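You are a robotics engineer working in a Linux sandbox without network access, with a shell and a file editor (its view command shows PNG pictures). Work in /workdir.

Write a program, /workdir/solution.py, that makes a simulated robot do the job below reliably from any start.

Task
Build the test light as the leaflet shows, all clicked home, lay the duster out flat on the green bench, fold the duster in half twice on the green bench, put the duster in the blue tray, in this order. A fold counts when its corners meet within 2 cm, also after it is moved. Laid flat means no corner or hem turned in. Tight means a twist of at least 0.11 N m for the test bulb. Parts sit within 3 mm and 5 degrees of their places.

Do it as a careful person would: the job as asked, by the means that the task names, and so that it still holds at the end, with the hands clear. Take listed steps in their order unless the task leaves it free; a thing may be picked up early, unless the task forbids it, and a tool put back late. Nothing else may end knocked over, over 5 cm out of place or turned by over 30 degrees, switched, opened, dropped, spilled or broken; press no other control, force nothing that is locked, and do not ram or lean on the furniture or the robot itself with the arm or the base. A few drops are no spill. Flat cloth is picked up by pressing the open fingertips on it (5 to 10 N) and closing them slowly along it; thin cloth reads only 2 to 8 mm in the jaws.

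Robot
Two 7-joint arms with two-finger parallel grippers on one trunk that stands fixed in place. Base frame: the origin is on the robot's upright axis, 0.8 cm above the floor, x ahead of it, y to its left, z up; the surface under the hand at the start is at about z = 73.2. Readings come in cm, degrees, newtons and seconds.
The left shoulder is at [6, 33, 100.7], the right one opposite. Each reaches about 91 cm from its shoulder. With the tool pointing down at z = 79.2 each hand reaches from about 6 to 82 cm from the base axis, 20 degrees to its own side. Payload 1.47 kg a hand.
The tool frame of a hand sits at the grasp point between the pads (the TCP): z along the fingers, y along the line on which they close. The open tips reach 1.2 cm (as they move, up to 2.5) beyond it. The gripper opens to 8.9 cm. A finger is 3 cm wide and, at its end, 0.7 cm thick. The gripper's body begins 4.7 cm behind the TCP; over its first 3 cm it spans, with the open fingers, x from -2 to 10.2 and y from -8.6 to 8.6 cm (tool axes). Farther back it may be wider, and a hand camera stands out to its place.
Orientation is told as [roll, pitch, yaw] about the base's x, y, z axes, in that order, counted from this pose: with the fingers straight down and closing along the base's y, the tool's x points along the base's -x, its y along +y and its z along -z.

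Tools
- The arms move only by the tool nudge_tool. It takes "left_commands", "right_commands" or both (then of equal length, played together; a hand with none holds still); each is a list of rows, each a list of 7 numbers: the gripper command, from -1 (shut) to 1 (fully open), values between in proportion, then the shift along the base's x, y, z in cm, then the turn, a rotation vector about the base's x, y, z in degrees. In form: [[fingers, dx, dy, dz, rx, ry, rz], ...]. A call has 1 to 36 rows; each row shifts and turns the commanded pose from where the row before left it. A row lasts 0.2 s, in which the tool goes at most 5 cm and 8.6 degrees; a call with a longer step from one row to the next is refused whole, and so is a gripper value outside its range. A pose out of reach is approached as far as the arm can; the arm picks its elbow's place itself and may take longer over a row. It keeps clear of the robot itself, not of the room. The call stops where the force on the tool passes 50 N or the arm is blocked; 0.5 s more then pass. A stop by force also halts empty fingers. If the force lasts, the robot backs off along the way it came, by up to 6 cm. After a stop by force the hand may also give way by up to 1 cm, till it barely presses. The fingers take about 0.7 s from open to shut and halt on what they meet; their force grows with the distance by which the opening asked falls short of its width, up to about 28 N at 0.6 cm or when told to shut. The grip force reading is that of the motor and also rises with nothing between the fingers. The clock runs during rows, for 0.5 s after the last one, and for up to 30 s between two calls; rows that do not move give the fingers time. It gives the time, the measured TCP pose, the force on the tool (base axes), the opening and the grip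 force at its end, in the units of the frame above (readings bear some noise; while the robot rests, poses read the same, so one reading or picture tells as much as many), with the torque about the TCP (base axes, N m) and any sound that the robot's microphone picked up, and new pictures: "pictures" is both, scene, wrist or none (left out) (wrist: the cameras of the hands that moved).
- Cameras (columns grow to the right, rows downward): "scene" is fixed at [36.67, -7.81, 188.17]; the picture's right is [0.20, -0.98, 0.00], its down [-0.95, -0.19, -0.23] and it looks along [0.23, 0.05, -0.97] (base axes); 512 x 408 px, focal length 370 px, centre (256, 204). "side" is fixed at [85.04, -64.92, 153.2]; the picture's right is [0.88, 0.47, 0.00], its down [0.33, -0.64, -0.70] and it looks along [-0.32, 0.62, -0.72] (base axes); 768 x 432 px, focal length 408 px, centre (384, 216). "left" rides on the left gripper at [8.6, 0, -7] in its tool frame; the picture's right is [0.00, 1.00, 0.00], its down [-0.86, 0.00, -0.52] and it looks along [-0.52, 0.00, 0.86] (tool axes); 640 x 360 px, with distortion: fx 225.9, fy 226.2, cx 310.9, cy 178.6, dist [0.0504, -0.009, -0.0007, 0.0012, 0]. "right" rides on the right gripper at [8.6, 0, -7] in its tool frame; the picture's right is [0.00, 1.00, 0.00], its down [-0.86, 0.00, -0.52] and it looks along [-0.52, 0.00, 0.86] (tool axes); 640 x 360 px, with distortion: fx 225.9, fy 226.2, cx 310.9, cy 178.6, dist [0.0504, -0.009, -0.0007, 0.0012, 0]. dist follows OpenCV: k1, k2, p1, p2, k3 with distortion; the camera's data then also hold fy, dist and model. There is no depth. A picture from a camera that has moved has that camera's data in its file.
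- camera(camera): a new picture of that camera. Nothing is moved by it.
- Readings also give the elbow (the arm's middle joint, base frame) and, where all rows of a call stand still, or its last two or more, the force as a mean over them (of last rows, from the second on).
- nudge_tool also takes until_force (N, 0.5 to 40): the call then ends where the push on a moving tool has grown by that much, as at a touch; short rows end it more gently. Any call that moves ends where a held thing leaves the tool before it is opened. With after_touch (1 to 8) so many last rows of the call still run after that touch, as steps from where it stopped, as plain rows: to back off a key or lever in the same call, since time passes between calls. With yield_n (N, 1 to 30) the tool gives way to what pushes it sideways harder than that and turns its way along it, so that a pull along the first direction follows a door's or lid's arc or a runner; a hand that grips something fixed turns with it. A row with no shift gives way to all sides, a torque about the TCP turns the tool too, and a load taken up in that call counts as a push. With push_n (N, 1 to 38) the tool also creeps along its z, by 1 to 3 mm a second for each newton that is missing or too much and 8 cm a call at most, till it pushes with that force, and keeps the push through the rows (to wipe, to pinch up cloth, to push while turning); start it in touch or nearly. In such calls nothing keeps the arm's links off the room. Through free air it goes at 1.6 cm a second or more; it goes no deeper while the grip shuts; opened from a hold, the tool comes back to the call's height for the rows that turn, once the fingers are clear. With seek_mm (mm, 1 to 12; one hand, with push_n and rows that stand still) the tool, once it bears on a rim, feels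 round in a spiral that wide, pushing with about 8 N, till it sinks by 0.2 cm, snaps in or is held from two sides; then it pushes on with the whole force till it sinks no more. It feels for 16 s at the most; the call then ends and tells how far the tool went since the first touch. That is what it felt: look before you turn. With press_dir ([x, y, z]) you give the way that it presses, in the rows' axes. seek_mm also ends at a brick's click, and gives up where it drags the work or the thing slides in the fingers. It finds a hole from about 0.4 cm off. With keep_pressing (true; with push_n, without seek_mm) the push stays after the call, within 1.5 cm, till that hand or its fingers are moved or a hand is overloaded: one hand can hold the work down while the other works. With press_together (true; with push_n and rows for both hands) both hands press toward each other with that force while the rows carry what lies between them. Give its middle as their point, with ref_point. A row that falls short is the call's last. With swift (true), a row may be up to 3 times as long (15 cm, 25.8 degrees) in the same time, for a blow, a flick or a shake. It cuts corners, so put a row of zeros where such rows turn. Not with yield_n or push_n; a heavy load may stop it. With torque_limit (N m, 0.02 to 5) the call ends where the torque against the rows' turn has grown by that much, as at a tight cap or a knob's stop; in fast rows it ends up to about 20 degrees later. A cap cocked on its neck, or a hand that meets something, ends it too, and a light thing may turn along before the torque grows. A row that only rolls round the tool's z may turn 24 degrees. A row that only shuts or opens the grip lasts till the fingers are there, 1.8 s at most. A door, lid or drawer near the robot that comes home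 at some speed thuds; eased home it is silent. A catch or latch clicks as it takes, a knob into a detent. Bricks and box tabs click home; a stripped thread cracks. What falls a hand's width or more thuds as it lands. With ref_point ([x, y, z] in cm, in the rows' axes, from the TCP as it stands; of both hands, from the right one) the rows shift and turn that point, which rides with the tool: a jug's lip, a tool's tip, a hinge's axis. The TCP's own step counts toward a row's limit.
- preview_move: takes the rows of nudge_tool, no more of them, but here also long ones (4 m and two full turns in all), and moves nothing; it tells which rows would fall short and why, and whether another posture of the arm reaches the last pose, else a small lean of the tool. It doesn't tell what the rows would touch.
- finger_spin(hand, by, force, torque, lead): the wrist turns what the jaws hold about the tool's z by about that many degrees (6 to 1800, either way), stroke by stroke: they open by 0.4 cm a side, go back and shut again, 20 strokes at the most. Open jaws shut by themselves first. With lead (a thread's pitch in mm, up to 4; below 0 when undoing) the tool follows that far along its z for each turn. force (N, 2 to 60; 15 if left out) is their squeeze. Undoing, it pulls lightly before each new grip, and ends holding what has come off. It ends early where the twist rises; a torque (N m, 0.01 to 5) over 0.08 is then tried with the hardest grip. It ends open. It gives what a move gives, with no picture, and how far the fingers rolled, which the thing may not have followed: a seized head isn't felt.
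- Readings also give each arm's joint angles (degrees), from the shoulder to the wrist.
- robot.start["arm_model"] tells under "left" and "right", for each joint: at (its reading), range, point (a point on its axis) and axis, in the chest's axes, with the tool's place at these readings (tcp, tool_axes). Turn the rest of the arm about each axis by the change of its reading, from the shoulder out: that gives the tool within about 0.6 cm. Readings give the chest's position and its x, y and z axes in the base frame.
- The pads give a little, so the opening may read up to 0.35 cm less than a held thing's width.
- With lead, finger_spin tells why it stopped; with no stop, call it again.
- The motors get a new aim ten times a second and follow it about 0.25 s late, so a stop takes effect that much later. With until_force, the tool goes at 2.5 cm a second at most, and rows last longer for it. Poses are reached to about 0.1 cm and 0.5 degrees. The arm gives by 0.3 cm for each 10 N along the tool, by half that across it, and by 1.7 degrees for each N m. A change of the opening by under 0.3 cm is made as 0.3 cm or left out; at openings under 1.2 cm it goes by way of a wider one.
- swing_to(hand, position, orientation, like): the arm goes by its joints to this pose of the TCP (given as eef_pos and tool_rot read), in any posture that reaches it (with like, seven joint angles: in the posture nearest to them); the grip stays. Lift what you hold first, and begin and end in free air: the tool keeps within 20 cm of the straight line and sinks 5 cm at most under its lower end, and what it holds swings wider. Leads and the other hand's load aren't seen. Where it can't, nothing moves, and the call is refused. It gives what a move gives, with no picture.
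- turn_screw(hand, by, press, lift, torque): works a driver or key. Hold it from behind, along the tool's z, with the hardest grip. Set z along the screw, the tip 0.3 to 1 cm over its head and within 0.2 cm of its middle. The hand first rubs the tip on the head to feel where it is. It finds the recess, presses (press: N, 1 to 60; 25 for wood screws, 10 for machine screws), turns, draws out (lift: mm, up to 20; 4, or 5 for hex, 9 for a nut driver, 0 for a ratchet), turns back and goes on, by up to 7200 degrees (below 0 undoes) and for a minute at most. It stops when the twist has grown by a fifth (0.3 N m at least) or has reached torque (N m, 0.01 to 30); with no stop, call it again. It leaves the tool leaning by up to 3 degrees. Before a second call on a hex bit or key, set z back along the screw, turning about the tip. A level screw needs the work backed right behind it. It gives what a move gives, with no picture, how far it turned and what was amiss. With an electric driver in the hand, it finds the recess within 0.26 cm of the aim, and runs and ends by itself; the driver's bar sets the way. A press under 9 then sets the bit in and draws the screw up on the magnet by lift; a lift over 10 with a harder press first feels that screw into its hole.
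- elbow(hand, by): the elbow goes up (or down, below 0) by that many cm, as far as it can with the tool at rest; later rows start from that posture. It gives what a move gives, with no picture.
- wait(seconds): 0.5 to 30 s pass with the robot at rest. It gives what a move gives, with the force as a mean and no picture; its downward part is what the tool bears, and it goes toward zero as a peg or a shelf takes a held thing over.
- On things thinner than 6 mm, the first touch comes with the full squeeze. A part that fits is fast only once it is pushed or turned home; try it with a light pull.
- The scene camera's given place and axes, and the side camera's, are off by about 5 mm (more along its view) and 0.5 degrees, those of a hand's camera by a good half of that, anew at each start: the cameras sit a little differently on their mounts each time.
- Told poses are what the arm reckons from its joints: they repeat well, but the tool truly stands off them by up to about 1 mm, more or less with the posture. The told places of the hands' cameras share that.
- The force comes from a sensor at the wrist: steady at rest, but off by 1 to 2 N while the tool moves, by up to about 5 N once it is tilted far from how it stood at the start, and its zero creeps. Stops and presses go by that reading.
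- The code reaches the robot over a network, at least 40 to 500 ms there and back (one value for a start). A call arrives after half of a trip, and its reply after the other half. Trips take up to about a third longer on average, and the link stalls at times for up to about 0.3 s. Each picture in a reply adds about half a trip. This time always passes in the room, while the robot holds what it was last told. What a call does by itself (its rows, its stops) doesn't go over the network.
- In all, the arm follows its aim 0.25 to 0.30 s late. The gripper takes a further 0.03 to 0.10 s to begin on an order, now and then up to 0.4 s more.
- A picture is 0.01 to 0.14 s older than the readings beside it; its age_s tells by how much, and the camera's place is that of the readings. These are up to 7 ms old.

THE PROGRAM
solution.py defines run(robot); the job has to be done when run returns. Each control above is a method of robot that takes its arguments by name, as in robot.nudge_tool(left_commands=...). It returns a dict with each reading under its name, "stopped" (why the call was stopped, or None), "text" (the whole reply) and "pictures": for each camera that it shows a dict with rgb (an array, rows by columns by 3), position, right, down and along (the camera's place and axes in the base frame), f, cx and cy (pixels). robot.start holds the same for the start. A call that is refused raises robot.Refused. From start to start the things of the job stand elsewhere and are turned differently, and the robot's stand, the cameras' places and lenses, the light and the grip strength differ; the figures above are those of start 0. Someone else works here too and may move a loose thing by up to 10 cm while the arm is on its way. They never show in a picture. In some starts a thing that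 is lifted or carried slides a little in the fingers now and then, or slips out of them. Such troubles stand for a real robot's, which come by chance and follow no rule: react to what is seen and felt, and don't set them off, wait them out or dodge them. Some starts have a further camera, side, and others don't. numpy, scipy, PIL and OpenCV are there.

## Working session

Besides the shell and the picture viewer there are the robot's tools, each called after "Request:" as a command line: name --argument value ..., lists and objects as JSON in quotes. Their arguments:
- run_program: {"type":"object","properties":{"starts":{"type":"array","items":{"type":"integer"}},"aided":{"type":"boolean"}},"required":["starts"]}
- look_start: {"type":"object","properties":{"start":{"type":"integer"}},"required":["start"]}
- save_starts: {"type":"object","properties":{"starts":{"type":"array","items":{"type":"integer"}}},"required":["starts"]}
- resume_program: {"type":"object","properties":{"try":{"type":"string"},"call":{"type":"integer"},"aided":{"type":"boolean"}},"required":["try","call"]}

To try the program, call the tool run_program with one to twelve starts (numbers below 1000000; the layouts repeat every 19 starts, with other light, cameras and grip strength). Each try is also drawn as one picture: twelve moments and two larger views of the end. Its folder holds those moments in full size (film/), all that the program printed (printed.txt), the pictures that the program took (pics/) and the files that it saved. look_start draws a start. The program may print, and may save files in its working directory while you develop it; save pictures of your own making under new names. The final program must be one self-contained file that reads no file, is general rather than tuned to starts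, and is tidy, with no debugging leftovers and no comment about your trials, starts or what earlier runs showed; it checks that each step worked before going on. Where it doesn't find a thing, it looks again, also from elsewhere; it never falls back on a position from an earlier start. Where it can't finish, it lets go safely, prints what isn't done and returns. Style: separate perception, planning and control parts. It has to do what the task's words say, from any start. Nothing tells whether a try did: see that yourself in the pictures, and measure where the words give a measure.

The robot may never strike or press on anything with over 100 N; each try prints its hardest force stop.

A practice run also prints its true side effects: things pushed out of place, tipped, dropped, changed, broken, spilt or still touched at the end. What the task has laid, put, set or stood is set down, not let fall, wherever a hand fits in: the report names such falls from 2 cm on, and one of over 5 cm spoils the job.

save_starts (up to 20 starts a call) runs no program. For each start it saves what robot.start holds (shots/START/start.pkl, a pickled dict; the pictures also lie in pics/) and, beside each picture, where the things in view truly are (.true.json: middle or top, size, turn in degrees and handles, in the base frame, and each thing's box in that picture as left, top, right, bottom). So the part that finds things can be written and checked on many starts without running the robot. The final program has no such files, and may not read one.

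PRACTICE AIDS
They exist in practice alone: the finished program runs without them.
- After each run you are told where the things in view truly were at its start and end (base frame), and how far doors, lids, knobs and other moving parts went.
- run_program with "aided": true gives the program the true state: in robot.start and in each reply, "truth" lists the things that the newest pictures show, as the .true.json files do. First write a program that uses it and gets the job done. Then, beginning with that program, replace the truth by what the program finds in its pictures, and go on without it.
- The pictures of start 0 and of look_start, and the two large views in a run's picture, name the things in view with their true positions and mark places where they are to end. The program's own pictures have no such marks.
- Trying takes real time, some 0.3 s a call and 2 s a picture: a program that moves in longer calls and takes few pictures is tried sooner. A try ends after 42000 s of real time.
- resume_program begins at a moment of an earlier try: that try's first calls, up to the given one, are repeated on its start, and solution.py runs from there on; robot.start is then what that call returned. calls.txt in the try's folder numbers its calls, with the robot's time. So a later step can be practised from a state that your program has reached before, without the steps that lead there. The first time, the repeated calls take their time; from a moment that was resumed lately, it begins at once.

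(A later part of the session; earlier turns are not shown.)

```bash
cd /workdir && cat src/45_space.py src/75_build.py
```

```text
class Space:
    """The obstacles on the bench and the wall beside it, and ways for a hand among them."""

    def __init__(self, points, wall):
        self.points, self.wall, self.straight_wrist_cost = points.astype(np.float32), wall, 0
        self.tree = cKDTree(points)

    def clearance(self, poses, opening, load=None):
        """Distance of the gripper and its load (points in the tool frame) from the obstacles, up to 3 cm."""
        boxes = gripper_boxes(opening).astype(np.float32)
        middles, halves = boxes.mean(1)[:, None], np.diff(boxes, axis=1) / 2
        bulk = np.concatenate([box(*corners) * [1, side, 1] for corners in boxes[2:] for side in (1, -1)])
        gaps = []
        for pose in poses:
            outline = apply(pose, bulk)
            gap = min(3.0, 3 * outline[:, 2].min(), self.wall - 1 - outline[:, 1].max())
            local = (self.points - pose[:3, 3].astype(np.float32)) @ pose[:3, :3].astype(np.float32)
            local[:, 1] = np.abs(local[:, 1])
            local = local[(local[:, 2] < 5.5) & (local[:, 1] < 11.5) & (np.abs(local[:, 0] - 3) < 12)]
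            beyond = np.abs(local - middles) - halves
            gap = (length(np.maximum(beyond, 0)) + np.minimum(beyond.max(-1), 0)).min(initial=gap)
            if load is not None:
                carried = apply(pose, load)
                gap = min(gap, carried[:, 2].min(), self.tree.query(carried, distance_upper_bound=3)[0].min())
            gaps.append(gap)
        return np.array(gaps)

    def elbow_room(self, hand, joints):
        """How far the arm's middle joints keep from the wall."""
        return self.wall - apply(inverse(hand.frame), hand.arm.chain(joints)[1][:, 2:6])[..., 1].max(1)

    def strain(self, hand, poses):
        """A cost for holding each pose: it grows near the arm's limits and is infinite beyond them.

        To get through a straight wrist, an arm throws its elbow out to the side that the fingers point away from.
        """
        poses = np.asarray(poses)
        joints, reached = hand.arm.solve(hand.frame @ poses)
        spare = np.minimum(joints - hand.arm.low, hand.arm.high - joints)
        spare[:, 3] = np.minimum(joints[:, 3] - 33, 183 - joints[:, 3])
        room = self.elbow_room(hand, joints)
        cost = np.sum(np.maximum(30 - spare, 0) ** 2, 1) / 300 + 8 * (room < 12.5) * (13.5 - room)
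        leftward = np.sum(heading(hand.outward(poses[:, :3, 3]) + 90) * poses[:, :2, 2], 1)
        is_wall_in_reach = (leftward < 0.02) & (self.wall - hand.shoulder[1] < 45)
        cost += self.straight_wrist_cost * (joints[:, 5] < 4) * np.where(is_wall_in_reach, 8, 1)
        return np.where(reached & (spare[:, 3] > 5) & (room > 11), cost, np.inf)

    def cheapest(self, options, costs, opening, margin, roomy, lowest):
        """Index and cost of the cheapest option (a list of poses) that is clear of everything; a narrow gap costs more."""
        choice = None
        for index in np.argsort(costs):
            if costs[index] < lowest:
                gap = self.clearance(options[index], opening).min()
                cost = costs[index] + 3 * max(roomy - gap, 0)
                if gap >= margin and cost < lowest:
                    choice, lowest = index, cost
        return choice, lowest

    def best(self, hand, options, costs, opening, margin, roomy=1.0, lowest=np.inf):
        """Index and cost of the cheapest option that the hand reaches clear of everything."""
        options, costs = np.asarray(options), np.asarray(costs, float)
        order, choice = np.argsort(costs), None
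        for first in range(0, len(order), 40):
            batch = order[first:first + 40]
            batch = batch[costs[batch] < lowest]
            if not len(batch):
                break
            strains = self.strain(hand, options[batch].reshape(-1, 4, 4)).reshape(len(batch), -1).max(1)
            index, lowest = self.cheapest(options[batch], costs[batch] + strains, opening, margin, roomy, lowest)
            choice = choice if index is None else batch[index]
        return choice, lowest

    def passable(self, hand, postures, opening, margin, load=None):
        """Whether the hand keeps clear of the obstacles, and the elbow of the wall, in all the postures."""
        if postures is None:
            return False
        room, poses = self.elbow_room(hand, postures), inverse(hand.frame) @ hand.arm.chain(postures)[0]
        return room.min() > min(12, room[0] - 0.3) and self.clearance(poses, opening, load).min() >= margin

    def ways_up(self, hand, pose, joints, opening, load):
        """Poses in free air that the hand gets to from `pose` in a straight line, each with its usual posture."""
        margin = min(1.0, self.clearance([pose], opening, load)[0] - 0.25)
        inward, ways = at_height(-heading(hand.outward(pose[:3, 3])), 0), []
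        slants = [0 * inward, 0.3 * inward, -0.3 * inward, (0, -0.4, 0), 0.8 * inward]
        for rise in [0] + [level - pose[2, 3] for level in (9, 12, 15, 19, 23, 28) if level > pose[2, 3] + 1]:
            tops = np.array([shifted(pose, rise * (UP + slant)) for slant in slants])
            for top in tops[self.clearance(tops, opening, load) > 2]:
                postures = hand.arm.follow(joints, hand.frame @ np.array(hand.way(pose, top, 1.5)))
                if self.passable(hand, postures, opening, margin, load):
                    ways.append((top, postures[-1]))
                    break
        return ways

    def can_swing(self, hand, start, end, load):
        """Whether the way by the joints is clear between two stops, each a pose with its posture."""
        count = int(np.abs(start[1] - end[1]).max() / 7 + length((start[0] - end[0])[:3, 3]) / 3) + 2
        return self.passable(hand, np.linspace(start[1], end[1], count), hand.opening, 2, load)

    def detours(self, hand, goal):
        """Stops in the free air nearer to the shoulder, halfway round to the goal."""
        outwards = np.array([hand.outward(pose[:3, 3]) for pose in (hand.aim, goal)])
        roll = wrap([azimuth_and_lean(pose)[0] for pose in (hand.aim, goal)] - outwards).mean()
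        poses = np.array([pose_of(at_height(hand.shoulder[:2] + heading(outward) * reach, 22), attitude(outward + roll))
                          for reach in (48, 40) for outward in (outwards.mean(), *outwards)])
        return [(pose, posture) for pose, posture, reached in zip(poses, *hand.arm.solve(hand.frame @ poses)) if reached]

    def route(self, hand, goal, opening, load, direct):
        """The stops of the lowest clear way to the goal: straight up to the first, swings to the others, and down."""
        usual, final = hand.arm.solve(hand.frame @ np.array([hand.aim, goal]))[0]
        ups = (self.ways_up(hand, hand.aim, hand.read("joint angles"), hand.opening, load)
               or self.ways_up(hand, hand.aim, usual, hand.opening, load))
        downs = self.ways_up(hand, goal, final, opening, load)
        for stops in sorted(itertools.product(ups, downs), key=lambda stops: sum(pose[2, 3] for pose, _ in stops)):
            if direct and self.can_swing(hand, *stops, load):
                return stops
        for detour in self.detours(hand, goal):
            up, down = (next((end for end in ends if self.can_swing(hand, end, detour, load)), None) for ends in (ups, downs))
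            if up and down:
                return up, detour, down
        raise NoWay("there is no clear way for the hand")

    def parking(self, hand):
        """A pose in which the hand is out of the other one's way."""
        poses = np.array([pose_of(at_height(hand.shoulder[:2] + heading(angle) * reach, 25), attitude(angle))
                          for angle in range(-45, 46, 5) for reach in (38, 45)])
        costs = np.abs(poses[:, 1, 3] - (50 if hand.side == "left" else -42)) / 5 + np.maximum(poses[:, 0, 3] + 12, 0) / 8
        choice, _ = self.best(hand, poses[:, None], costs, FULL_OPENING, 2.5)
        if choice is None:
            raise Mishap("there is no room to park the hand")
        return poses[choice]

    def hides(self, eyes, target):
        """Whether an obstacle stands between each eye and the target."""
        lines = target + unit(eyes - target)[:, None] * np.arange(1.5, 14, 0.5)[:, None]
        return self.tree.query(lines, distance_upper_bound=1)[0].min(1) < 0.9

    def viewpoint(self, hand, points, distance, direction=UP, roll=None):
        """A tool pose from which the camera sees the points, from about that distance and direction."""
        target = np.mean(points, 0)
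        outward, camera = hand.outward(target), hand.camera_model()
        unhidden = cv2.erode(camera.unhidden, np.ones((15, 15), np.uint8))
        sights = unit([(x, y, 1) for x in (0, -0.4, 0.4) for y in (-0.2, -0.42, 0.03)]) @ hand.mount[:3, :3].T
        present = wrap(azimuth_and_lean(hand.aim)[0] - outward)
        poses, costs = [], []
        for azimuth in range(-140, 141, 20):
            side, away = heading(outward + azimuth), heading(outward)
            turning = abs(azimuth - present) / 150 if roll is None else abs(azimuth - roll) / 25
            for lean, sight, far in itertools.product((0 * side, 18 * side, 35 * side, -15 * side, 20 * away, 38 * away),
                                                      sights, (1, 1.25)):
                rotation = attitude(outward + azimuth, lean)
                ray = rotation @ sight
                poses.append(pose_of(target - ray * distance * far - rotation @ hand.mount[:3, 3], rotation))
                costs.append(turning + length(lean) / 70 + 12 * length(ray + unit(direction)) ** 2 + 5 * (far - 1)
                             + abs(sight[1]))
        poses, costs = np.array(poses), np.array(costs)
        seen = camera.sample(unhidden, (np.asarray(points) - poses[:, None, :3, 3]) @ poses[:, :3, :3]).mean(1)
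        costs += 3 * self.hides((poses @ hand.mount)[:, :3, 3], target) + 40 * (1 - seen)
        costs[poses[:, 2, 3] < 6] = np.inf
        choice, _ = self.best(hand, poses[:, None], costs, FULL_OPENING, 1.5)
        if choice is None:
            raise Mishap("the hand's camera can't be brought there")
        return poses[choice]


class Builder:
    """Fits the parts of the test light, one after another."""

    def __init__(self, cell):
        self.cell, self.scene, self.sounds = cell, cell.scene, cell.link.sounds
        reaches = [length(hand.shoulder[:2] - HOLDER.seat[:2, 3]) for hand in cell.hands]
        self.main = cell.left if reaches[0] < reaches[1] and reaches[1] > 64 else cell.right
        self.hand, self.doubted, self.heard = cell.use(self.main), [], 0

    def fit(self, part):
        """Works on the part until it is home. One that twice won't click is taken out of its seat and set in again."""
        just_seated, tries = False, 0
        for _ in self.cell.rounds(16):
            try:
                if not just_seated or part in (RING, BULB):
                    self.locate(part)
                just_seated = False
                if is_in_seat(part, self.scene.poses[part]) and tries < 2:
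                    tries += 1
                    self.secure(part)
                    return
                if part is BULB and tries:
                    break
                just_seated, tries = self.advance(part), 0
            except Mishap as mishap:
                print(f"The {part.name}: {mishap}; looking again.")
                self.hand.let_go()
        raise Failure(f"the {part.name} can't be fitted")

    def locate(self, part):
        """Looks closely where the part should be and, if it isn't there, ever more widely."""
        searches = ((None, False), (self.hand, False), (self.hand, True), (self.cell.other(self.hand), True))
        for hand, wide in searches:
            if hand:
                self.hand = self.cell.use(hand)
                self.cell.survey(hand, wide)
            if part in self.scene.poses and self.inspect(part):
                return
        raise Failure(f"the {part.name} is nowhere to be seen")

    def inspect(self, part):
        """Takes close views until it is clear how the part lies. False if it isn't there."""
        pose, views = self.scene.poses[part], []
        on_board = support(part.middle(pose)) > 0
        for side in (None, 0, 180, 90, -90):
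            middle = part.middle(pose)
            if not side:
                toward = bearing(pose[:3, 2]) if abs(pose[2, 2]) < 0.7 else self.hand.outward(middle) + 180
            direction = UP if side is None else at_height(heading(toward + side), 1)
            around = slab(*[part.size.max() + 1] * 2, -1, 1) + middle
            try:
                views.append(self.cell.look(self.hand, around, 12.5 + part.size.max() * 0.7, direction))
            except Mishap:
                continue
            finder = self.scene.finder(part, views)
            if on_board and len(views) == 1:
                continue
            if is_in_seat(part, pose):
                seated = finder.refine(pose, resting=False, stride=0.2)
                if is_in_seat(part, seated) and finder.quality(seated) > 0.6:
                    self.scene.poses[part] = seated
                    return True
            resting, margin = finder.fit(middle)
            if len(views) > 1 and (on_board or finder.quality(resting) < 0.75):
                free = max((finder.refine(finder.refine(guess), resting=False) for guess in (pose, resting)), key=finder.overlap)
                if finder.overlap(free) > 1.05 * finder.overlap(resting):
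                    resting, margin = free, 1
            pose = resting
            if finder.quality(pose) < 0.4:
                return False
            top_is_known = len(views) > 2 or not part.is_marked or finder.marks(pose) > 0.3
            if len(views) > 1 and top_is_known and margin > 0.025 and finder.quality(pose) > 0.7:
                break
        self.scene.poses[part] = pose
        return bool(views) and finder.quality(pose) > 0.55

    def advance(self, part):
        """Brings the part one step nearer to its seat with whichever hand can, and tells whether it is in it now."""
        hand, plan = next(((hand, plan) for hand, plan in self.options(part) if plan is not None), (None, None))
        if plan is None:
            del self.scene.poses[part]
            raise Mishap("there is no way to take it")
        if hand is not self.hand:
            self.hand = self.cell.use(hand)
        elif isinstance(plan, Transfer):
            return self.carry(part, plan)
        else:
            self.drag(part, *plan)
        return False

    def options(self, part):
        """Hands, each with what it can do for the part or with None, the most useful first."""
        hands = self.hand, self.cell.other(self.hand)
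        planners = [TransferPlanner(self.scene, hand, part, self.scene.poses[part]) for hand in hands]
        for next_hand, planner in itertools.product((self.main, self.cell.other(self.main)), planners):
            yield planner.hand, planner.step(next_hand)
        for hand in hands:
            yield hand, plan_drag(self.scene, hand, part)
        for planner in planners:
            yield planner.hand, next(planner.relocations(self.main), None)

    def drag(self, part, start, end):
        hand = self.hand
        hand.travel(self.scene.space(), raised(start, 3), 0)
        hand.rest()
        hand.touch(start, 0.3, 0.3)
        hand.bear(4)
        hand.nudge((end - start)[:3, 3], count=8)
        hand.move(raised(hand.pose, 3), step=1)
        self.scene.poses[part] = shifted(self.scene.poses[part], (end - start)[:3, 3] / 2)

    def carry(self, part, transfer):
        """Takes the part, sets it down and tells whether that was in its seat. If it won't go there, it is put back."""
        hand, space = self.hand, self.scene.space(without=[part])
        self.take(part, transfer)
        load = apply(inverse(transfer.grip), part.skin[::4])
        for goal, into_seat in ((transfer.goal, transfer.into_seat), (transfer.start, False)):
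            place, depth = goal @ transfer.grip, part.seat_depth * into_seat
            hand.travel(space, raised(place, depth + 1.5), load=load)
            hand.rest()
            self.check_grip(transfer)
            self.heard = len(self.sounds)
            if self.set_down(part, place, into_seat):
                self.check_grip(transfer)
                hand.fingers(hand.opening + 0.4, *[transfer.width + 0.9] * 2)
                self.scene.poses[part] = goal
                hand.move(raised(hand.pose, 3.5), step=1.5)
                return into_seat
            hand.move(raised(hand.pose, 3), step=1.5)
        raise Mishap("it can't be set down")

    def take(self, part, transfer):
        """Grips the part and lifts it. A last look may call that off once, if the part seems to have moved."""
        hand, pick = self.hand, transfer.start @ transfer.grip
        hand.travel(self.scene.space(), raised(pick, 3.5), transfer.opening)
        hand.rest()
        finder = self.scene.finder(part, [hand.view()])
        pose = finder.refine(transfer.start, stride=0.2)
        has_moved = finder.quality(pose) < 0.35 or length((pose @ transfer.grip - pick)[:3, 3]) > 0.5
        if has_moved and not any(length(part.middle(transfer.start) - place) < 0.3 for place in self.doubted):
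            self.doubted.append(part.middle(transfer.start))
            raise Mishap("it has moved")
        if hand.touch(pick, 0, 0.3, force=5, step=0.5) > 0.3:
            raise Mishap("the fingers met something")
        hand.fingers(transfer.width + 0.4, 0, 0)
        self.check_grip(transfer)
        hand.move(raised(pick, 3.5), step=1.5)

    def check_grip(self, transfer):
        if not 0.72 * transfer.width < self.hand.opening < transfer.width + 0.35:
            raise Mishap("it isn't in the fingers")

    def set_down(self, part, place, into_seat):
        """Lowers the held part until it bears, and tells whether it got to its place."""
        hand, enough = self.hand, {RING: 0.75, BULB: 1.1}.get(part, 0.36)
        height = hand.touch(place, 1, 0.3, force=2.5)
        if not into_seat:
            return height < 1.2
        for spiral in (4, 8):
            if height > enough:
                hand.fingers(0, 0, 0, push=10, seek_mm=spiral)
                before, height = height, hand.pose[2, 3] - place[2, 3]
                if before - height > 0.5 * part.seat_depth:
                    return height > -0.7
        return -0.7 < height < enough

    def secure(self, part):
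        """Clicks or screws home a part that stands in its seat."""
        self.hand = self.cell.use(self.main)
        if part is BULB:
            self.screw_in()
        elif part is not RING:
            self.press_home(part)
        self.scene.poses[part] = TIGHT_BULB if part is BULB else part.seat
        self.scene.fitted.append(part)
        self.heard = len(self.sounds)

    def has_clicked(self):
        """Whether the catch of the part in work was last heard to shut."""
        return self.sounds[self.heard:][-1:] == ["snap"]

    def are_catches_shut(self):
        """Whether every catch that was heard to spring was heard to shut again."""
        return self.sounds.count("snap") - self.sounds.count("pop") >= sum(part in RIMS for part in self.scene.fitted)

    def check_catches(self):
        """A knock on the bulb may spring the holder's catch. Then the bulb is tightened and the catch shut once more."""
        if not self.are_catches_shut():
            self.hand = self.cell.use(self.main)
            self.screw_in()

    def press_home(self, part):
        """Sets the fingertips on the part's top and pushes until it has clicked."""
        hand, opening = self.hand, 1.4 * (part is HOLDER)
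        press = plan_press(self.scene.space([part], board=False), hand, apply(part.seat, UP * part.size[2]), opening)
        hand.travel(self.scene.space(), raised(press, 2), opening)
        hand.rest()
        if not -0.45 < hand.touch(press, 0.6, 0.3) < 0.55:
            raise Mishap("it doesn't stand in its seat")
        hand.bear(41, until=self.has_clicked)
        hand.bear(3)
        hand.move(raised(hand.pose, 2.5), step=1.5)
        if not self.has_clicked():
            raise Mishap("it didn't click home")

    def screw_in(self):
        """Turns the bulb stroke by stroke until it resists a firm twist, and leaves the holder's catch shut."""
        hand = self.hand
        globe, lowest = apply(BULB.seat, UP * GLOBE_HEIGHT), TIGHT_BULB[2, 3] + GLOBE_HEIGHT
        globe[2] = np.clip(apply(self.scene.poses[BULB], UP * GLOBE_HEIGHT)[2], lowest, globe[2])
        stroke = plan_stroke(self.scene.space(without=[BULB]), hand, globe)
        middle, angle = stroke[len(stroke) // 2], 8 * (len(stroke) - 1)
        self.centre_bulb(globe, stroke)
        for _ in self.cell.rounds(1100 // angle + 4):
            self.grip_bulb(globe, stroke[0], 16)
            height = hand.pose[2, 3]
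            stop = hand.nudge(-UP * BULB_PITCH * angle / 360, -UP * angle, len(stroke) - 1, torque_limit=0.08)
            globe[2] = max(globe[2] - height + hand.pose[2, 3], lowest)
            self.release_bulb()
            self.latch_holder(middle)
            if "torque" in stop:
                is_tight = self.wring(globe, middle)
                if self.latch_holder(middle) and is_tight:
                    hand.move(raised(hand.pose, 4), step=1.5)
                    return
        raise Mishap("it doesn't get tight")

    def centre_bulb(self, globe, stroke):
        """Rights a bulb that leans in the holder by turning the loosely closed fingers round it."""
        hand, ends = self.hand, globe_grip(globe + 0.2 * UP, stroke[[-1, 0]])
        hand.travel(self.scene.space(), ends[0], 8)
        hand.fingers(7, 6, 5.4, 4.9, 4.9)
        hand.nudge(twist=UP * 8 * (len(stroke) - 1), count=len(stroke) - 1)

    def grip_bulb(self, globe, rotation, push, until=lambda: False):
        hand = self.hand
        hand.move(globe_grip(globe, rotation))
        hand.rest()
        hand.fingers(4.8, 0, 0)
        if abs(hand.opening - 2 * GLOBE_RADIUS) > 0.5:
            raise Mishap("it isn't in the fingers")
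        hand.bear(push, until)

    def release_bulb(self):
        self.hand.bear(0)
        self.hand.fingers(6, 6)

    def wring(self, globe, rotation):
        """Turns the bulb on in small steps, and tells whether it took clearly more twist than counts as tight."""
        self.grip_bulb(globe, rotation, 24)
        twists = [0]
        while len(twists) < 13 and sum(twists[-2:]) < 3.2 * TIGHT_TWIST:
            self.hand.nudge(twist=-UP * 2.5)
            twists.append(self.hand.twist)
        self.release_bulb()
        return np.mean(twists[-2:]) > 1.3 * TIGHT_TWIST

    def latch_holder(self, rotation):
        """Turning the bulb may spring the holder's catch. This shuts it, with the fingertips on the skirt ring."""
        over_ring = apply(RING.seat, UP * (RING.size[2] + 1.8))
        for angle in (0, 40, -40):
            if not self.are_catches_shut():
                self.grip_bulb(over_ring, turn(UP * angle) @ rotation, 41, until=self.are_catches_shut)
                self.release_bulb()
        return self.are_catches_shut()
```

```bash
cd /workdir && cat src/50_grasp.py src/28_bench.py; grep -n "STAND\|OTHER_ARM" src/10_models.py; sed -n '314,319p' runs/162_start100/calls.txt; ls runs/162_start100/film
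```

```text
@dataclass
class Transfer:
    """How one hand takes a part and sets it down elsewhere."""

    start: np.ndarray
    goal: np.ndarray
    grip: np.ndarray  # The tool's pose in the part's frame.
    width: float
    opening: float
    into_seat: bool


def closing_lines(part, pose):
    """The nearly level directions in which the jaws can close on the part, each with its width."""
    axes = pose[:3, :3].T
    if not part.is_round:
        lines = list(zip(axes, part.size))
    elif abs(axes[2, 2]) > 0.85:
        lines = [(unit(np.cross(axes[2], at_height(heading(angle), 0))), part.size[0]) for angle in range(0, 180, 15)]
    else:
        across = unit(np.cross(axes[2], UP))
        lines = [(across, part.size[0]), (axes[2], part.size[2])]
        if part is BULB:
            lines = [(turn(axes[2] * roll) @ across, part.size[0]) for roll in (0, 18, -18, 30, -30)]
    return [(side * line, width) for line, width in lines for side in (1, -1) if abs(line[2]) < 0.52]


class TransferPlanner:
    """Plans the next step that brings a part nearer to its seat."""

    PITCHES = (0, 8, -8, 16, -16, 24, -24, 33, -33, 45, 52, 57, 61)

    def __init__(self, scene, hand, part, pose):
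        self.scene, self.hand, self.part, self.pose = scene, hand, part, pose
        self.space = scene.space(without=[part])

    def progress(self, next_hand):
        """Straight into the seat if the part is upright; else stood up or, from upside down, laid down. Or None."""
        tilt, axis = tilt_of(self.pose), self.pose[:3, 2]
        transfer = self.search(lambda line: [axis], None) if tilt < 40 or self.part is BULB else None
        if transfer or tilt < 10 or self.part is BULB:
            return transfer
        if tilt > 130:
            return self.search(lambda line: [np.cross(line, axis), np.cross(axis, line)], self.free_spots(next_hand))
        return self.search(lambda line: [axis], self.free_spots(next_hand))

    def relocations(self, next_hand):
        """Transfers that only move the part to another spot, or turn it round there."""
        for spot in self.free_spots(next_hand):
            transfer = self.search(lambda line: [UP], [spot])
            if transfer and np.abs(apply(transfer.goal, self.part.corners) - apply(self.pose, self.part.corners)).max() > 1:
                yield transfer

    def step(self, next_hand):
        """A transfer that is progress, or else one after which the next hand can make progress. Or None."""
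        return self.progress(next_hand) or next(
            (transfer for transfer in self.relocations(next_hand)
             if TransferPlanner(self.scene, next_hand, self.part, transfer.goal).progress(next_hand)), None)

    def free_spots(self, next_hand):
        """A few roomy places on the bench, within easy reach of the hand that is to go on from there."""
        places = grid((self.scene.low[0] + 5, -14), (19, 32), 1.5).reshape(-1, 2)
        places = places[support(places) == 0]
        footprints = cKDTree(self.space.points[:, :2])
        behind = places - heading(next_hand.outward(places)) * np.array([6, 12])[:, None, None]
        costs = (length(places - self.pose[:2, 3]) / 30 - np.minimum(footprints.query(places)[0], 7)
                 - np.minimum(footprints.query(behind)[0].min(0), 7) / 2 + np.maximum(self.scene.low[0] + 14 - places[:, 0], 0) / 3)
        for hand in (self.hand, next_hand):
            costs += np.maximum(np.abs(length(places - hand.shoulder[:2]) - 54) - 10, 0) / 3
        spots = []
        for place in places[np.argsort(costs)]:
            if len(spots) < 5 and footprints.query(place)[0] > 3.5 and all(length(place - spot) > 6 for spot in spots):
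                spots.append(place)
        return [(spot, self.righting_costs(next_hand, spot)) for spot in spots]

    def righting_costs(self, hand, spot):
        """How hard it is to stand up a part that lies on the spot, for each direction in which its foot may point."""
        yaws = range(0, 360, 15)
        picks = np.array([tips_at(at_height(spot, 1.5), attitude(yaw, heading(yaw) * 57)) for yaw in yaws])
        costs = np.maximum(*(self.space.strain(hand, raised(picks, dz)) for dz in (0, 4)))
        gaps = self.space.clearance(picks, self.part.size[0] + 1.8)
        costs += np.where(gaps > 0.5, 2 * np.maximum(2 - gaps, 0), np.inf)
        return dict(zip(yaws, costs + 3 * np.isinf(np.roll(costs, 1) + np.roll(costs, -1))))

    def pad_pose(self, rotation, width, upward, floor, offset=0.0, lift=0.0):
        """The tool pose that grips the part with the pads clear of its support, both now and when `upward` is up.

        Also tells how far inside the pads' edges the part's grip point lies.
        """
        corners, line = apply(self.pose, self.part.corners), rotation[:, 1]
        height = self.part.grip_height if tilt_of(self.pose) < 130 else self.part.size[2] - self.part.grip_height
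        point = apply(self.pose, UP * height)
        point += line * ((self.part.middle(self.pose) - point) @ line)
        tips = point + rotation @ [offset, 0, 1.3 - lift]
        for direction, gap in ((UP, 0.15 + lift), (upward, floor)):
            lowest = tips @ direction - np.abs(direction @ rotation[:, :2]) @ [PAD_HALF_WIDTH, width / 2 + 1.4]
            tips += direction * max((corners @ direction).min() + gap - lowest, 0)
        across, _, along = (tips - point) @ rotation
        return tips_at(tips, rotation, width), min(along, PAD_HALF_WIDTH - abs(across))

    def clear_pick(self, rotation, width, upward, floor, least_depth):
        """The best pose, opening and cost of a grip in this attitude, or None if no such grip is clear."""
        best = None
        for lift, offset, slack in itertools.product((0, 0.35, 0.7), (0, 0.6, -0.6, 1.1, -1.1, 1.42, -1.42), (1.8, 0.9)):
            pick, depth = self.pad_pose(rotation, width, upward, floor, offset, lift)
            cost = 2 * max(0.9 - depth, 0) + 1.5 * abs(offset) + lift + 1.8 - slack
            if depth > least_depth and (best is None or cost < best[2]):
                gap = self.space.clearance([raised(pick, dz) for dz in (0, 1.5, 3.5)], width + slack).min()
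                cost += 4 * max(0.8 - gap, 0)
                if gap > 0.15 and (best is None or cost < best[2]):
                    best = pick, width + slack, cost
        return best

    def goals(self, righting, spots):
        """Poses in which the part may be set down after that turn, each with a cost."""
        part, rotation = self.part, righting @ self.pose[:3, :3]
        if spots is None:
            first = bearing(part.seat[:3, 0]) - bearing(rotation[:, 0])
            return [(pose_of(part.seat[:3, 3], turn(UP * (first + yaw)) @ rotation), 0)
                    for yaw in range(0, 360, 15 if part.is_round else 180)]
        goals, lies = [], abs(rotation[2, 2]) < 0.5
        for rank, (spot, yaws) in enumerate(spots):
            for yaw, cost in yaws.items():
                turned = turn(UP * (yaw - bearing(-rotation[:, 2]))) @ rotation
                place = at_height(spot - turned[:2, 2] * part.size[2] / 2, -(part.corners @ turned[2]).min())
                goals.append((pose_of(place, turned), 0.5 * rank + (cost if lies else 0)))
        return goals

    def search(self, stance, spots):
        """The best transfer to one of the spots, or into the seat if there are none.

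        `stance` gives, for a closing line, the directions that may point up afterwards.
        """
        floor = self.part.seat_floor if spots is None else min(0.15, self.part.grip_height - 1.5)
        least_depth = 0.75 * (spots is None and self.part is BULB)  # A globe shifts in a shallower grip.
        attitudes = []
        for (line, width), pitch in itertools.product(closing_lines(self.part, self.pose), self.PITCHES):
            fingers = turn(line * pitch) @ unit(line * line[2] - UP)
            for upward in stance(line):
                lean = np.degrees(np.arccos(np.clip(-fingers @ upward, -1, 1)))
                if abs(line @ upward) < 0.52 and lean < (26 if spots is None and self.part is not BULB else 62):
                    rotation = np.column_stack([np.cross(line, fingers), line, fingers])
                    cost = (abs(pitch) + lean) / (12 if spots is None else 30) + 3 * abs(line[2])
                    attitudes.append(((rotation, width, upward, floor), cost))
        if not attitudes:
            return None
        picks = np.array([self.pad_pose(*grip)[0] for grip, _ in attitudes])
        efforts = np.maximum(*(self.space.strain(self.hand, raised(picks, dz)) for dz in (0, 4)))
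        efforts += [cost for _, cost in attitudes]
        stack = [HOLDER, RING, BULB]
        room = self.scene.space(stack if self.part in stack else [self.part], board=False) if spots is None else self.space
        best, lowest = None, np.inf
        for index in np.argsort(efforts):
            grip = attitudes[index][0]
            found = efforts[index] + 0.5 < lowest and self.clear_pick(*grip, least_depth)
            if not found:
                continue
            pick, opening, cost = found
            goals = self.goals(Rotation.align_vectors([UP], [grip[2]])[0].as_matrix(), spots)
            places = np.array([goal @ inverse(self.pose) @ pick for goal, _ in goals]).reshape(-1, 4, 4)
            costs = [efforts[index] + cost + extra for _, extra in goals]
            options = np.stack([places, raised(places, 2), raised(places, 4)], 1)
            choice, cost = room.best(self.hand, options, costs, grip[1] + 0.9, 0.2, 0.8, lowest)
            if choice is not None:
                best = Transfer(self.pose, goals[choice][0], inverse(self.pose) @ pick, grip[1], opening, spots is None)
                lowest = cost
        return best


def plan_drag(scene, hand, part):
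    """From where to where the closed fingertips can drag a hemmed-in part by its top, or None."""
    space, pose = scene.space(without=[part]), scene.poses[part]
    points = apply(pose, part.skin)
    top = points[points[:, 2] > points[:, 2].max() - 0.1].mean(0)
    options, costs = [], []
    for angle, offset, flip in itertools.product(range(0, 360, 15), (0, 1.2), (0, 180)):
        way = at_height(heading(angle), 0)
        gaps = [space.tree.query(points + way * far)[0].min() for far in (0, 0.4, 1, 2)]
        if gaps == sorted(gaps) and gaps[0] < 3 and top[0] + 2 * way[0] > min(top[0], scene.low[0] + 7):
            press = tips_at(top + way * offset, attitude(angle + flip))
            options.append([press, shifted(press, way * (1.8 - offset)), raised(press, 3)])
            costs.append(offset + 3 * (2 + gaps[0] - gaps[-1]))
    choice, _ = space.best(hand, options, costs, 0, 0.15, 0.5)
    return None if choice is None else options[choice][:2]


def plan_press(space, hand, point, opening):
    """A pose with the fingertips on the point, upright or leaning sideways so that their edge stays level."""
    poses, costs = [], []
    for azimuth, lean in itertools.product(range(0, 360, 15), (0, 8, -8, 16, -16)):
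        side = heading(azimuth + 90)
        edge = at_height(side * 0.5 * np.sign(lean), np.radians(abs(lean)) * (0.7 + opening / 2))
        poses.append(tips_at(point + edge, attitude(azimuth, side * lean), opening))
        costs.append(abs(lean) / 5)
    poses = np.array(poses)
    choice, _ = space.best(hand, np.stack([poses, raised(poses, 2)], 1), costs, opening, 0.4)
    if choice is None:
        raise Mishap("the hand can't get at the part to press it")
    return poses[choice]


def plan_stroke(space, hand, globe):
    """The attitudes of the longest clockwise turn that the hand can make round the bulb's globe, 8 degrees apart."""
    outward = hand.outward(globe)
    for lean in (0, 8, 16, 24):
        rotations = turn(np.arange(136, -137, -8)[:, None] * UP) @ attitude(outward, heading(outward) * lean)
        poses = globe_grip(globe, rotations)
        free = np.isfinite(space.strain(hand, raised(poses, 1))) & (space.clearance(raised(poses, -1), 6.5) > 0.5)
        runs, count = ndimage.label(free)
        longest = runs == np.argmax(np.bincount(runs)[1:]) + 1 if count else free
        if longest.sum() > 14:
            return rotations[longest]
    raise Mishap("the hand has no room to turn the bulb")


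def globe_grip(globe, rotation):
    return tips_at(globe + 1.4 * rotation[..., 2], rotation, 2 * GLOBE_RADIUS)


def bench_extent(views):
    """Low and high corner of the part of the bench top that is seen round the board."""
    places = grid((-45, -60), (70, 110), 0.5)
    green = np.max([view.sample(view.colours["green"], at_height(places, 0)) for view in views], 0) > 0.5
    patches, _ = ndimage.label(ndimage.binary_opening(green, iterations=2))
    top = patches == np.argmax(np.bincount(patches.ravel())[1:]) + 1
    xs, ys = places[top.sum(1) > 16, 0, 0], places[0, top.sum(0) > 16, 1]
    return np.array([xs[0], ys[0]]), np.array([xs[-1], ys[-1]])


def bench_edge(views, outward, rough):
    """How far the bench top reaches in the outward direction, from those views that can't see the bench's side there."""
    reaches = np.arange(rough - 4, rough + 4, 0.1)
    places = at_height(reaches[:, None, None] * outward + np.arange(-10, 60, 0.2)[:, None] * np.abs(outward[::-1]), 0)
    green = sum(view.sample(view.colours["green"], places) * (view.eye[:2] @ outward < rough - 1) for view in views).sum(1)
    return reaches[np.argmin(np.convolve(green, [1, 1, 1, 0, -1, -1, -1], "valid")) + 3] if green.any() else rough


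def find_clutter(views, known, low, high, ground=("green",)):
    """Points on whatever stands on the bench besides the known pieces: all space through which no ground is seen."""
    places = grid(np.maximum(low + 1.5, -40), np.minimum(high - 1.5, (34, 90)), 0.6)
    heights = np.r_[np.arange(0.3, CLUTTER_HEIGHT, 0.7), np.arange(CLUTTER_HEIGHT + 1, LEAFLET_HEIGHT, 1.5)]
    layers = []
    for view in views:
        clear = view.outside(known, 3)
        layers.append(np.dstack([sum(view.colours[name] for name in ground), view.unhidden * (1 - clear), view.unhidden * clear]))
    solid = np.zeros(places.shape[:2] + heights.shape, bool)
    for level, height in enumerate(heights):
        seen = np.max([view.sample(layer, at_height(places, height)) for view, layer in zip(views, layers)], 0) > 0.5
        green, explained, unexplained = np.moveaxis(seen, -1, 0)
        below = solid[..., level - 1] if level else ndimage.binary_opening(~green & (unexplained | ~explained))
        solid[..., level] = below & ~green
    tallest = np.minimum(CLUTTER_EDGE_HEIGHT + 0.3 * ndimage.distance_transform_edt(solid[..., 0]), CLUTTER_HEIGHT)
    solid &= heights < (tallest + LEAFLET_SLOPE * np.maximum(places[..., 0] - low[0] - BACK_ROW, 0))[..., None]
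    sides, tops = (solid & ~ndimage.binary_erosion(solid, np.ones(shape)) for shape in ((3, 3, 1), (1, 1, 3)))
    tops[::2], tops[:, ::2], tops[..., 0] = False, False, False
    x, y, z = np.nonzero(sides | tops)
    return at_height(places[x, y], heights[z])


class Scene:
    """What is known of the bench: its extent, the parts' poses and everything else that stands on it."""

    def __init__(self, views):
        self.low, self.high = bench_extent(views)
        self.poses, self.fitted, self.tray = {}, [], None
        self.update_edges(views)
        self.clutter = find_clutter(views, self.pieces(), self.low, self.high)

    def update_edges(self, views):
        """Measures the bench's front edge, and its left one, beside which there is a wall."""
        self.low[0], self.high[1] = -bench_edge(views, -BACK, -self.low[0]), bench_edge(views, BACK[::-1], self.high[1])

    def pieces(self):
        return [BOARD] + RIM_PIECES + [piece for part, pose in self.poses.items() for piece in part.at(pose)]

    def finder(self, part, views):
        others = [(other.colour, piece) for other, pose in self.poses.items() if other is not part for piece in other.at(pose)]
        alike = RIM_PIECES + [piece for colour, piece in others if colour == part.colour or (colour, part) == ("brown", FUSE)]
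        floor = [box((self.low[0] - 12, y, 0), (self.low[0] + 1, y + 10, 0)) for y in range(-40, 70, 10)]
        return Finder(part, views, alike + floor, [piece for _, piece in others])

    def update(self, views, low, high):
        """Finds the loose parts within the rectangle anew, each at a place of its own, and then the clutter."""
        self.poses = {part: self.poses[part] for part in self.fitted}
        sightings = []
        for part in (part for part in KIT if part not in self.fitted):
            finder = self.finder(part, views)
            poses = finder.search(np.maximum(low, self.low + 1), high)[:3]
            sightings.append([(part, pose, finder.quality(pose) - 0.45) for pose in poses] + [None])

        def worth(choice):
            found = [sighting for sighting in choice if sighting]
            clash = any(length(a.middle(pose_a) - b.middle(pose_b)) < 0.4 * (a.size[:2].min() + b.size[:2].min())
                        for (a, pose_a, _), (b, pose_b, _) in itertools.combinations(found, 2))
            return -1 if clash else sum(excess * abs(excess) for _, _, excess in found)

        self.poses.update(sighting[:2] for sighting in max(itertools.product(*sightings), key=worth) if sighting)
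        self.clutter = find_clutter(views, self.pieces(), self.low, self.high)

    def update_tray(self, views):
        outline = Outline.find(views, "blue", TRAY_HEIGHT, (self.low[0], 0), self.high + 3)
        middle, sides, yaw = cv2.minAreaRect(outline.points.astype(np.float32)) if outline else (0, 0, 0)
        if np.abs(np.subtract(sides, TRAY_SIDE)).max() > 2:
            raise Mishap("the tray isn't seen")
        self.tray = pose_of(at_height(middle, 0), turn(UP * yaw))

    def update_duster_side(self, views):
        """Finds the tray, the bench's edges, and the clutter apart from the duster."""
        self.update_tray(views)
        self.update_edges(views)
        self.clutter = find_clutter(views, self.pieces() + [apply(self.tray, TRAY)], self.low, self.high, ("green", "yellow"))

    def space(self, without=(), board=True, more=()):
        things = [apply(pose, part.skin) for part, pose in self.poses.items() if part not in without]
        things += [] if self.tray is None else [apply(self.tray, TRAY_SKIN)]
        return Space(np.concatenate([self.clutter, *more] + things + [BOARD_SKIN] * board), self.high[1] + 0.3)


144:STAND = skin([box((0, -14, -31), (9.7, 14, -26.7)), slab(12, 12, -26.7, 6)], 1.5)  # An arm's foot, from its shoulder.
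145:OTHER_ARM = np.concatenate([STAND, skin([lathe((-16, 10.5), (14, 10.5))], 1.5)])
314 623.9 s nudge_tool
315 625.4 s nudge_tool
316 627.5 s swing_to
317 628.8 s wait
318 629.2 s camera
319 631.4 s swing_to
00_0s.png
01_35s.png
02_73s.png
03_115s.png
04_160s.png
05_228s.png
06_287s.png
07_402s.png
08_552s.png
09_682s.png
10_799s.png
11_899s.png
```

```bash
cd /workdir && cat dev/st.py dev/ed.py; cat src/40_arm.py; sed -n '108,150p' src/10_models.py; cat runs/1[2-6]*/log.txt | grep STOPPED | sed 's/.*STOPPED//; s/[0-9.]\+/N/g; s/left\|right/S/' | cut -c1-130 | sort | uniq -c | sort -rn | head -20
```

```text
import sys; sys.path.insert(0,'dev')
from lib import *
def state(path):
    k=int(path.split('start')[1].split('/')[0]); f='shots/%d/start.pkl'%k
    class R: start=pickle.load(open(f if os.path.exists(f) else 'shots/%d/start.pkl'%(k%19),'rb'))
    c=Workcell(Link(R)); d=pickle.load(open('runs/'+path+'.state','rb'))
    for h,x in zip(c.hands,d['hands']): h.frame,h.mount,h.told_mount,h.is_calibrated,h.asked=x
    S=c.scene=Scene.__new__(Scene); S.low,S.high,S.clutter=d['low'],d['high'],d['clutter']; S.poses={KIT[i]:P for i,P in d['poses'].items()}; S.fitted=[KIT[i] for i in d['fitted']]; S.tray=d['tray']
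    return c,S
def ds(c): return '---' if not c else ' '.join('%s%s%d,%d/%d,%d>%d%s'%(s.hand.side[0],'+-'[s.facing<0],s.roll,s.last_roll,s.lean,s.last_lean,round(np.degrees(np.arctan2(p[:2,2]@c.along,-p[2,2]))),'r'*int(abs(abs(np.degrees(np.arcsin(p[:2,2]@heading(bearing(c.along)+90))))-abs(s.last_roll))>5)) for s,p in zip(c.scoops,c.landing[-2]))+' %.0f,%.0f w%.0f c%.0f'%(*c.hem,bearing(c.along),c.cost)
def sub(f,a,b,n=1):
    f='/workdir/src/'+f if not '/' in f else f
    import glob; f=glob.glob(f+'*')[0]
    s=open(f).read(); assert s.count(a)>=1,(f,a); open(f,'w').write(s.replace(a,b) if n==0 else s.replace(a,b,n))
def block(f,start,end,new):
    """replace from the line holding `start` up to (not including) the text `end` (None: end of file)"""
    import glob; f=glob.glob('/workdir/src/'+f+'*')[0]
    s=open(f).read(); i=s.index(start); j=len(s) if end is None else s.index(end,i+len(start)); open(f,'w').write(s[:i]+new+s[j:])
# ======================================================================================
# Planning
# ======================================================================================


class Arm:
    """Kinematics of one arm in the base frame, for many postures at once."""

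    def __init__(self, start, side):
        model, chest = start["arm_model"][side], np.array(start["chest position"])
        self.zero = np.array(model["at"])
        self.low, self.high = np.array(model["range"]).T
        self.points, self.axes = np.array(model["point"]) + chest, unit(model["axis"])
        self.tool = pose_of(np.array(model["tcp"]) + chest, turn(turn_vector(np.array(model["tool_axes"]).T)))
        self.shoulder = self.points[0]

    def chain(self, joints):
        """Tool poses, joint places and joint axes for postures of shape (n, 7)."""
        motion = np.broadcast_to(np.eye(4), (len(joints), 4, 4))
        places, axes = [], []
        for point, axis, angle in zip(self.points, self.axes, (joints - self.zero).T):
            places.append(motion[:, :3, :3] @ point + motion[:, :3, 3])
            axes.append(motion[:, :3, :3] @ axis)
            rotation = turn(angle[:, None] * axis)
            motion = motion @ pose_of(point - rotation @ point, rotation)
        return motion @ self.tool, np.stack(places, 1), np.stack(axes, 1)

    def refine(self, joints, poses, rounds, ease=np.ones(7)):
        """Moves the postures toward the tool poses, and tells which get there with room to spare."""
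        for _ in range(rounds):
            tool, places, axes = self.chain(joints)
            twist = np.radians(turn_vector(poses[:, :3, :3] @ np.swapaxes(tool[:, :3, :3], 1, 2)))
            error = np.concatenate([(poses[:, :3, 3] - tool[:, :3, 3]) / 30, twist], 1)
            rates = np.concatenate([np.cross(axes, tool[:, None, :3, 3] - places) / 30, axes], 2) * ease[:, None]
            normal = rates @ np.swapaxes(rates, 1, 2) + 1e-3 * np.eye(7)
            step = ease * np.degrees(np.linalg.solve(normal, rates @ error[..., None])[..., 0])
            joints = joints + step * np.minimum(1, 20 / (np.abs(step).max(1, keepdims=True) + 1e-9))
        inside = np.all((joints > self.low + 3) & (joints < self.high - 3), 1)
        return joints, inside & (length(error) < 2e-3) & (joints[:, 3] > 24)

    def solve(self, poses):
        """Elbow-up postures for tool poses (n, 4, 4), and which of them are reached."""
        joints = np.tile([0.0, 15, 0, 105, 0, 60, 0], (len(poses), 1))
        wrist = poses[:, :3, 3] - 24 * poses[:, :3, 2]
        joints[:, 0] = bearing(wrist - self.shoulder) * np.sign(self.axes[0, 2])
        tool, _, axes = self.chain(joints)
        roll = np.swapaxes(tool[:, :3, :3], 1, 2) @ poses[:, :3, :3]
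        sense = np.sign(np.sum(axes[:, 6] * tool[:, :3, 2], 1))
        joints[:, 6] = sense * np.degrees(np.arctan2(roll[:, 1, 0] - roll[:, 0, 1], roll[:, 0, 0] + roll[:, 1, 1]))
        return self.refine(joints, poses, 16, np.array([1, 1, 0.5, 1, 1, 1, 1]))

    def follow(self, joints, poses):
        """The postures that the arm passes from `joints` along the poses, or None if it can't follow them."""
        postures = [np.array([joints], float)]
        for pose in poses:
            posture, reached = self.refine(postures[-1], pose[None], 4)
            if not reached[0]:
                return None
            postures.append(posture)
        return np.concatenate(postures)



    def at(self, pose):
        return [apply(pose, piece) for piece in self.pieces]

    def resting(self, place, yaw, tilt):
        """Its pose on the bench top; when it lies, its foot points along `yaw`."""
        rotation = turn(UP * (yaw - 90)) @ turn([tilt, 0, 0])
        lowest = (self.corners @ rotation[2]).min()
        return pose_of(at_height(place[:2] - rotation[:2, 2] * self.size[2] / 2, -lowest), rotation)

    def reversed(self, pose):
        """The lying pose turned end for end."""
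        return pose_of(self.middle(pose), turn(UP * 180)) @ shifted(pose, -self.middle(pose))


def tilt_of(pose):
    return np.degrees(np.arccos(np.clip(pose[..., 2, 2], -1, 1)))


GLOBE_RADIUS, GLOBE_HEIGHT = 2.25, 5.55
GLOBE = lathe(*[(GLOBE_HEIGHT + z, r) for z, r in heading(np.arange(8, 180, 20.5)) * GLOBE_RADIUS])
HOLDER = Part("bulb holder", [lathe((0, 1.9), (1.8, 1.9)), lathe((1.8, 1.65), (4, 1.65))], "brown",
              pose_of((0, 5.2, 2.2)), 3.3)
RING = Part("skirt ring", tube(1.8, 2.3, 0, 1.8), "pale", pose_of((0, 5.2, 4.0)), 1.4,
            is_marked=False, tilts=(0,), seat_floor=0.15, seat_depth=2.2)
BULB = Part("test bulb", [lathe((0, 0.6), (0.2, 1.25), (2.4, 1.25)), lathe((2.4, 1.3), (4.6, 2.03)), GLOBE], "pale",
            pose_of((0, 5.2, 4.75)), GLOBE_HEIGHT, is_marked=False, tilts=(0, 80), seat_depth=1.45)
SWITCH = Part("switch", [slab(4, 2.2, 0, 2.0), slab(2.4, 1.3, 2.0, 2.3)], "pale",
              pose_of((0, -0.5, 2.2)), 1.7, is_round=False)
FUSE = Part("fuse bridge", [slab(3.6, 1.4, 0, 2.15)], "black",
            pose_of((2, -5.8, 2.2), turn(UP * 90)), 1.7, is_round=False)
PROBE = Part("probe terminal", [lathe((0, 0.7), (2.2, 0.7))], "blue", pose_of((-2, -7, 2.2)), 1.7)
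NEON = Part("pilot neon", [lathe((0, 0.7), (1.55, 0.7), (1.88, 0.5), (2.06, 0.1))], "red",
            pose_of((-2, -4, 2.2)), 1.3, is_marked=False, tilts=(0, 90))
KIT = (HOLDER, RING, BULB, SWITCH, FUSE, PROBE, NEON)
BOARD = slab(*BOARD_SIZE[:2], 0, BOARD_SIZE[2])
STAND = skin([box((0, -14, -31), (9.7, 14, -26.7)), slab(12, 12, -26.7, 6)], 1.5)  # An arm's foot, from its shoulder.
OTHER_ARM = np.concatenate([STAND, skin([lathe((-16, 10.5), (14, 10.5))], 1.5)])
GRIPPER_SKIN = skin([box(*corners) * [1, side, 1] for corners in gripper_boxes(0) for side in (1, -1)], 1)
TRAY = slab(TRAY_SIDE, TRAY_SIDE, 0, TRAY_HEIGHT)
TRAY_SKIN = skin(fence(TRAY_SIDE - 1, TRAY_SIDE - 1, 0.5, 0, TRAY_HEIGHT), 0.6)


     16  stopped in row N (S hand): the arm was blocked (forearm on something outside); the commanded pose is now the measured one
     14  stopped in row N (S hand): the held thing left the tool; the commanded pose is now the measured one
     11  stopped (S hand): the held thing left the tool; the commanded pose is now the measured one
      7  stopped in row N (S hand): the arm was blocked; the commanded pose is now the measured one
      1  stopped in row N (S hand): the force on the tool passed its limit at N N (the readings are from after the stop); the commanded po
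      1  stopped in row N (S hand): the arm was blocked (upper arm on the other arm); the commanded pose is now the measured one
      1  stopped (S hand): the force on the tool passed its limit at N N (the readings are from after the stop); the commanded pose is now
```

```bash
cd /workdir && python - <<'E'
import sys; sys.path.insert(0,'dev')
from st import *
c,S=state('162_start100/switch')
print(c.left.shoulder,c.right.shoulder, gripper_boxes(5))
for xy,yaw in (((-12.44,17.63),-15),((-18.04,17.52),-22)):
    P=FUSE.resting(np.array(xy),yaw,90); S.poses[FUSE]=P
    t=TransferPlanner(S,c.right,FUSE,P).step(c.right); h=c.right
    pick=raised(t.start@t.grip,3.5)
    J,_=h.arm.solve(h.frame@pick[None]); pts=apply(inverse(h.frame),h.arm.chain(J)[1][0])
    print(J,pts.round(1).tolist(),length((pts-c.left.shoulder)[:,:2]).round(1), Space(apply(inverse(h.frame),OTHER_ARM+c.left.arm.shoulder),99).clearance([pick],5))
    park=S.space().parking(c.left); J,_=c.left.arm.solve(c.left.frame@park[None]); print(apply(inverse(h.frame),c.left.arm.chain(J)[1][0]).round(1).tolist())
E
grep -l "forearm on" runs/1[2-6]*/log.txt | xargs -n1 dirname | xargs -n1 basename | tr '\n' ' '
```

```text
[-41.81  38.7   26.67] [-37.64 -27.46  26.86] [[[ -1.55   2.5   -1.72]
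  [  1.55   3.18   2.28]]

 [[ -0.9    2.5   -1.72]
  [  0.9    3.75   1.43]]

 [[ -1.4    2.5   -2.92]
  [  1.4    4.9   -1.62]]

 [[ -1.3    1.5   -8.5 ]
  [  1.3    7.4   -2.92]]

 [[ -3.4   -1.   -26.  ]
  [  3.4    5.1   -4.3 ]]

 [[ -6.    -1.   -26.  ]
  [  5.     3.5   -7.4 ]]

 [[  5.    -1.   -12.  ]
  [ 11.8    1.9   -6.  ]]]
[[ 86.86  34.98  -6.69 112.01 -62.79  68.37 143.81]] [[-37.6, -27.5, 26.9], [-37.6, -27.5, 26.9], [-37.8, -10.7, 50.9], [-37.2, -6.4, 47.9], [-33.5, 18.6, 23.5], [-33.5, 18.6, 23.5], [-27.0, 21.5, 13.5]] [66.3 66.3 49.5 45.3 21.7 21.7 22.7] [0.34]
[[-41.9, 38.4, 26.9], [-41.9, 38.4, 26.9], [-50.5, 35.2, 54.7], [-45.8, 37.0, 56.3], [-13.5, 49.0, 49.9], [-13.5, 49.0, 49.9], [-6.3, 51.6, 40.2]]
[[ 92.08  38.18  -5.5  105.84 -52.38  77.07 144.96]] [[-37.6, -27.5, 26.9], [-37.6, -27.5, 26.9], [-39.5, -9.4, 49.9], [-39.4, -5.3, 46.7], [-38.7, 21.2, 23.6], [-38.7, 21.2, 23.6], [-32.0, 23.2, 13.5]] [66.3 66.3 48.2 44.1 17.8 17.8 18.4] [-2.22]
[[-41.9, 38.4, 26.9], [-41.9, 38.4, 26.9], [-50.5, 35.2, 54.7], [-45.8, 37.0, 56.3], [-13.5, 49.0, 49.9], [-13.5, 49.0, 49.9], [-6.3, 51.6, 40.2]]
124_start5 124_start7 126_start11 127_start17 135_start44 136_start6 160_start83 160_start93 
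```

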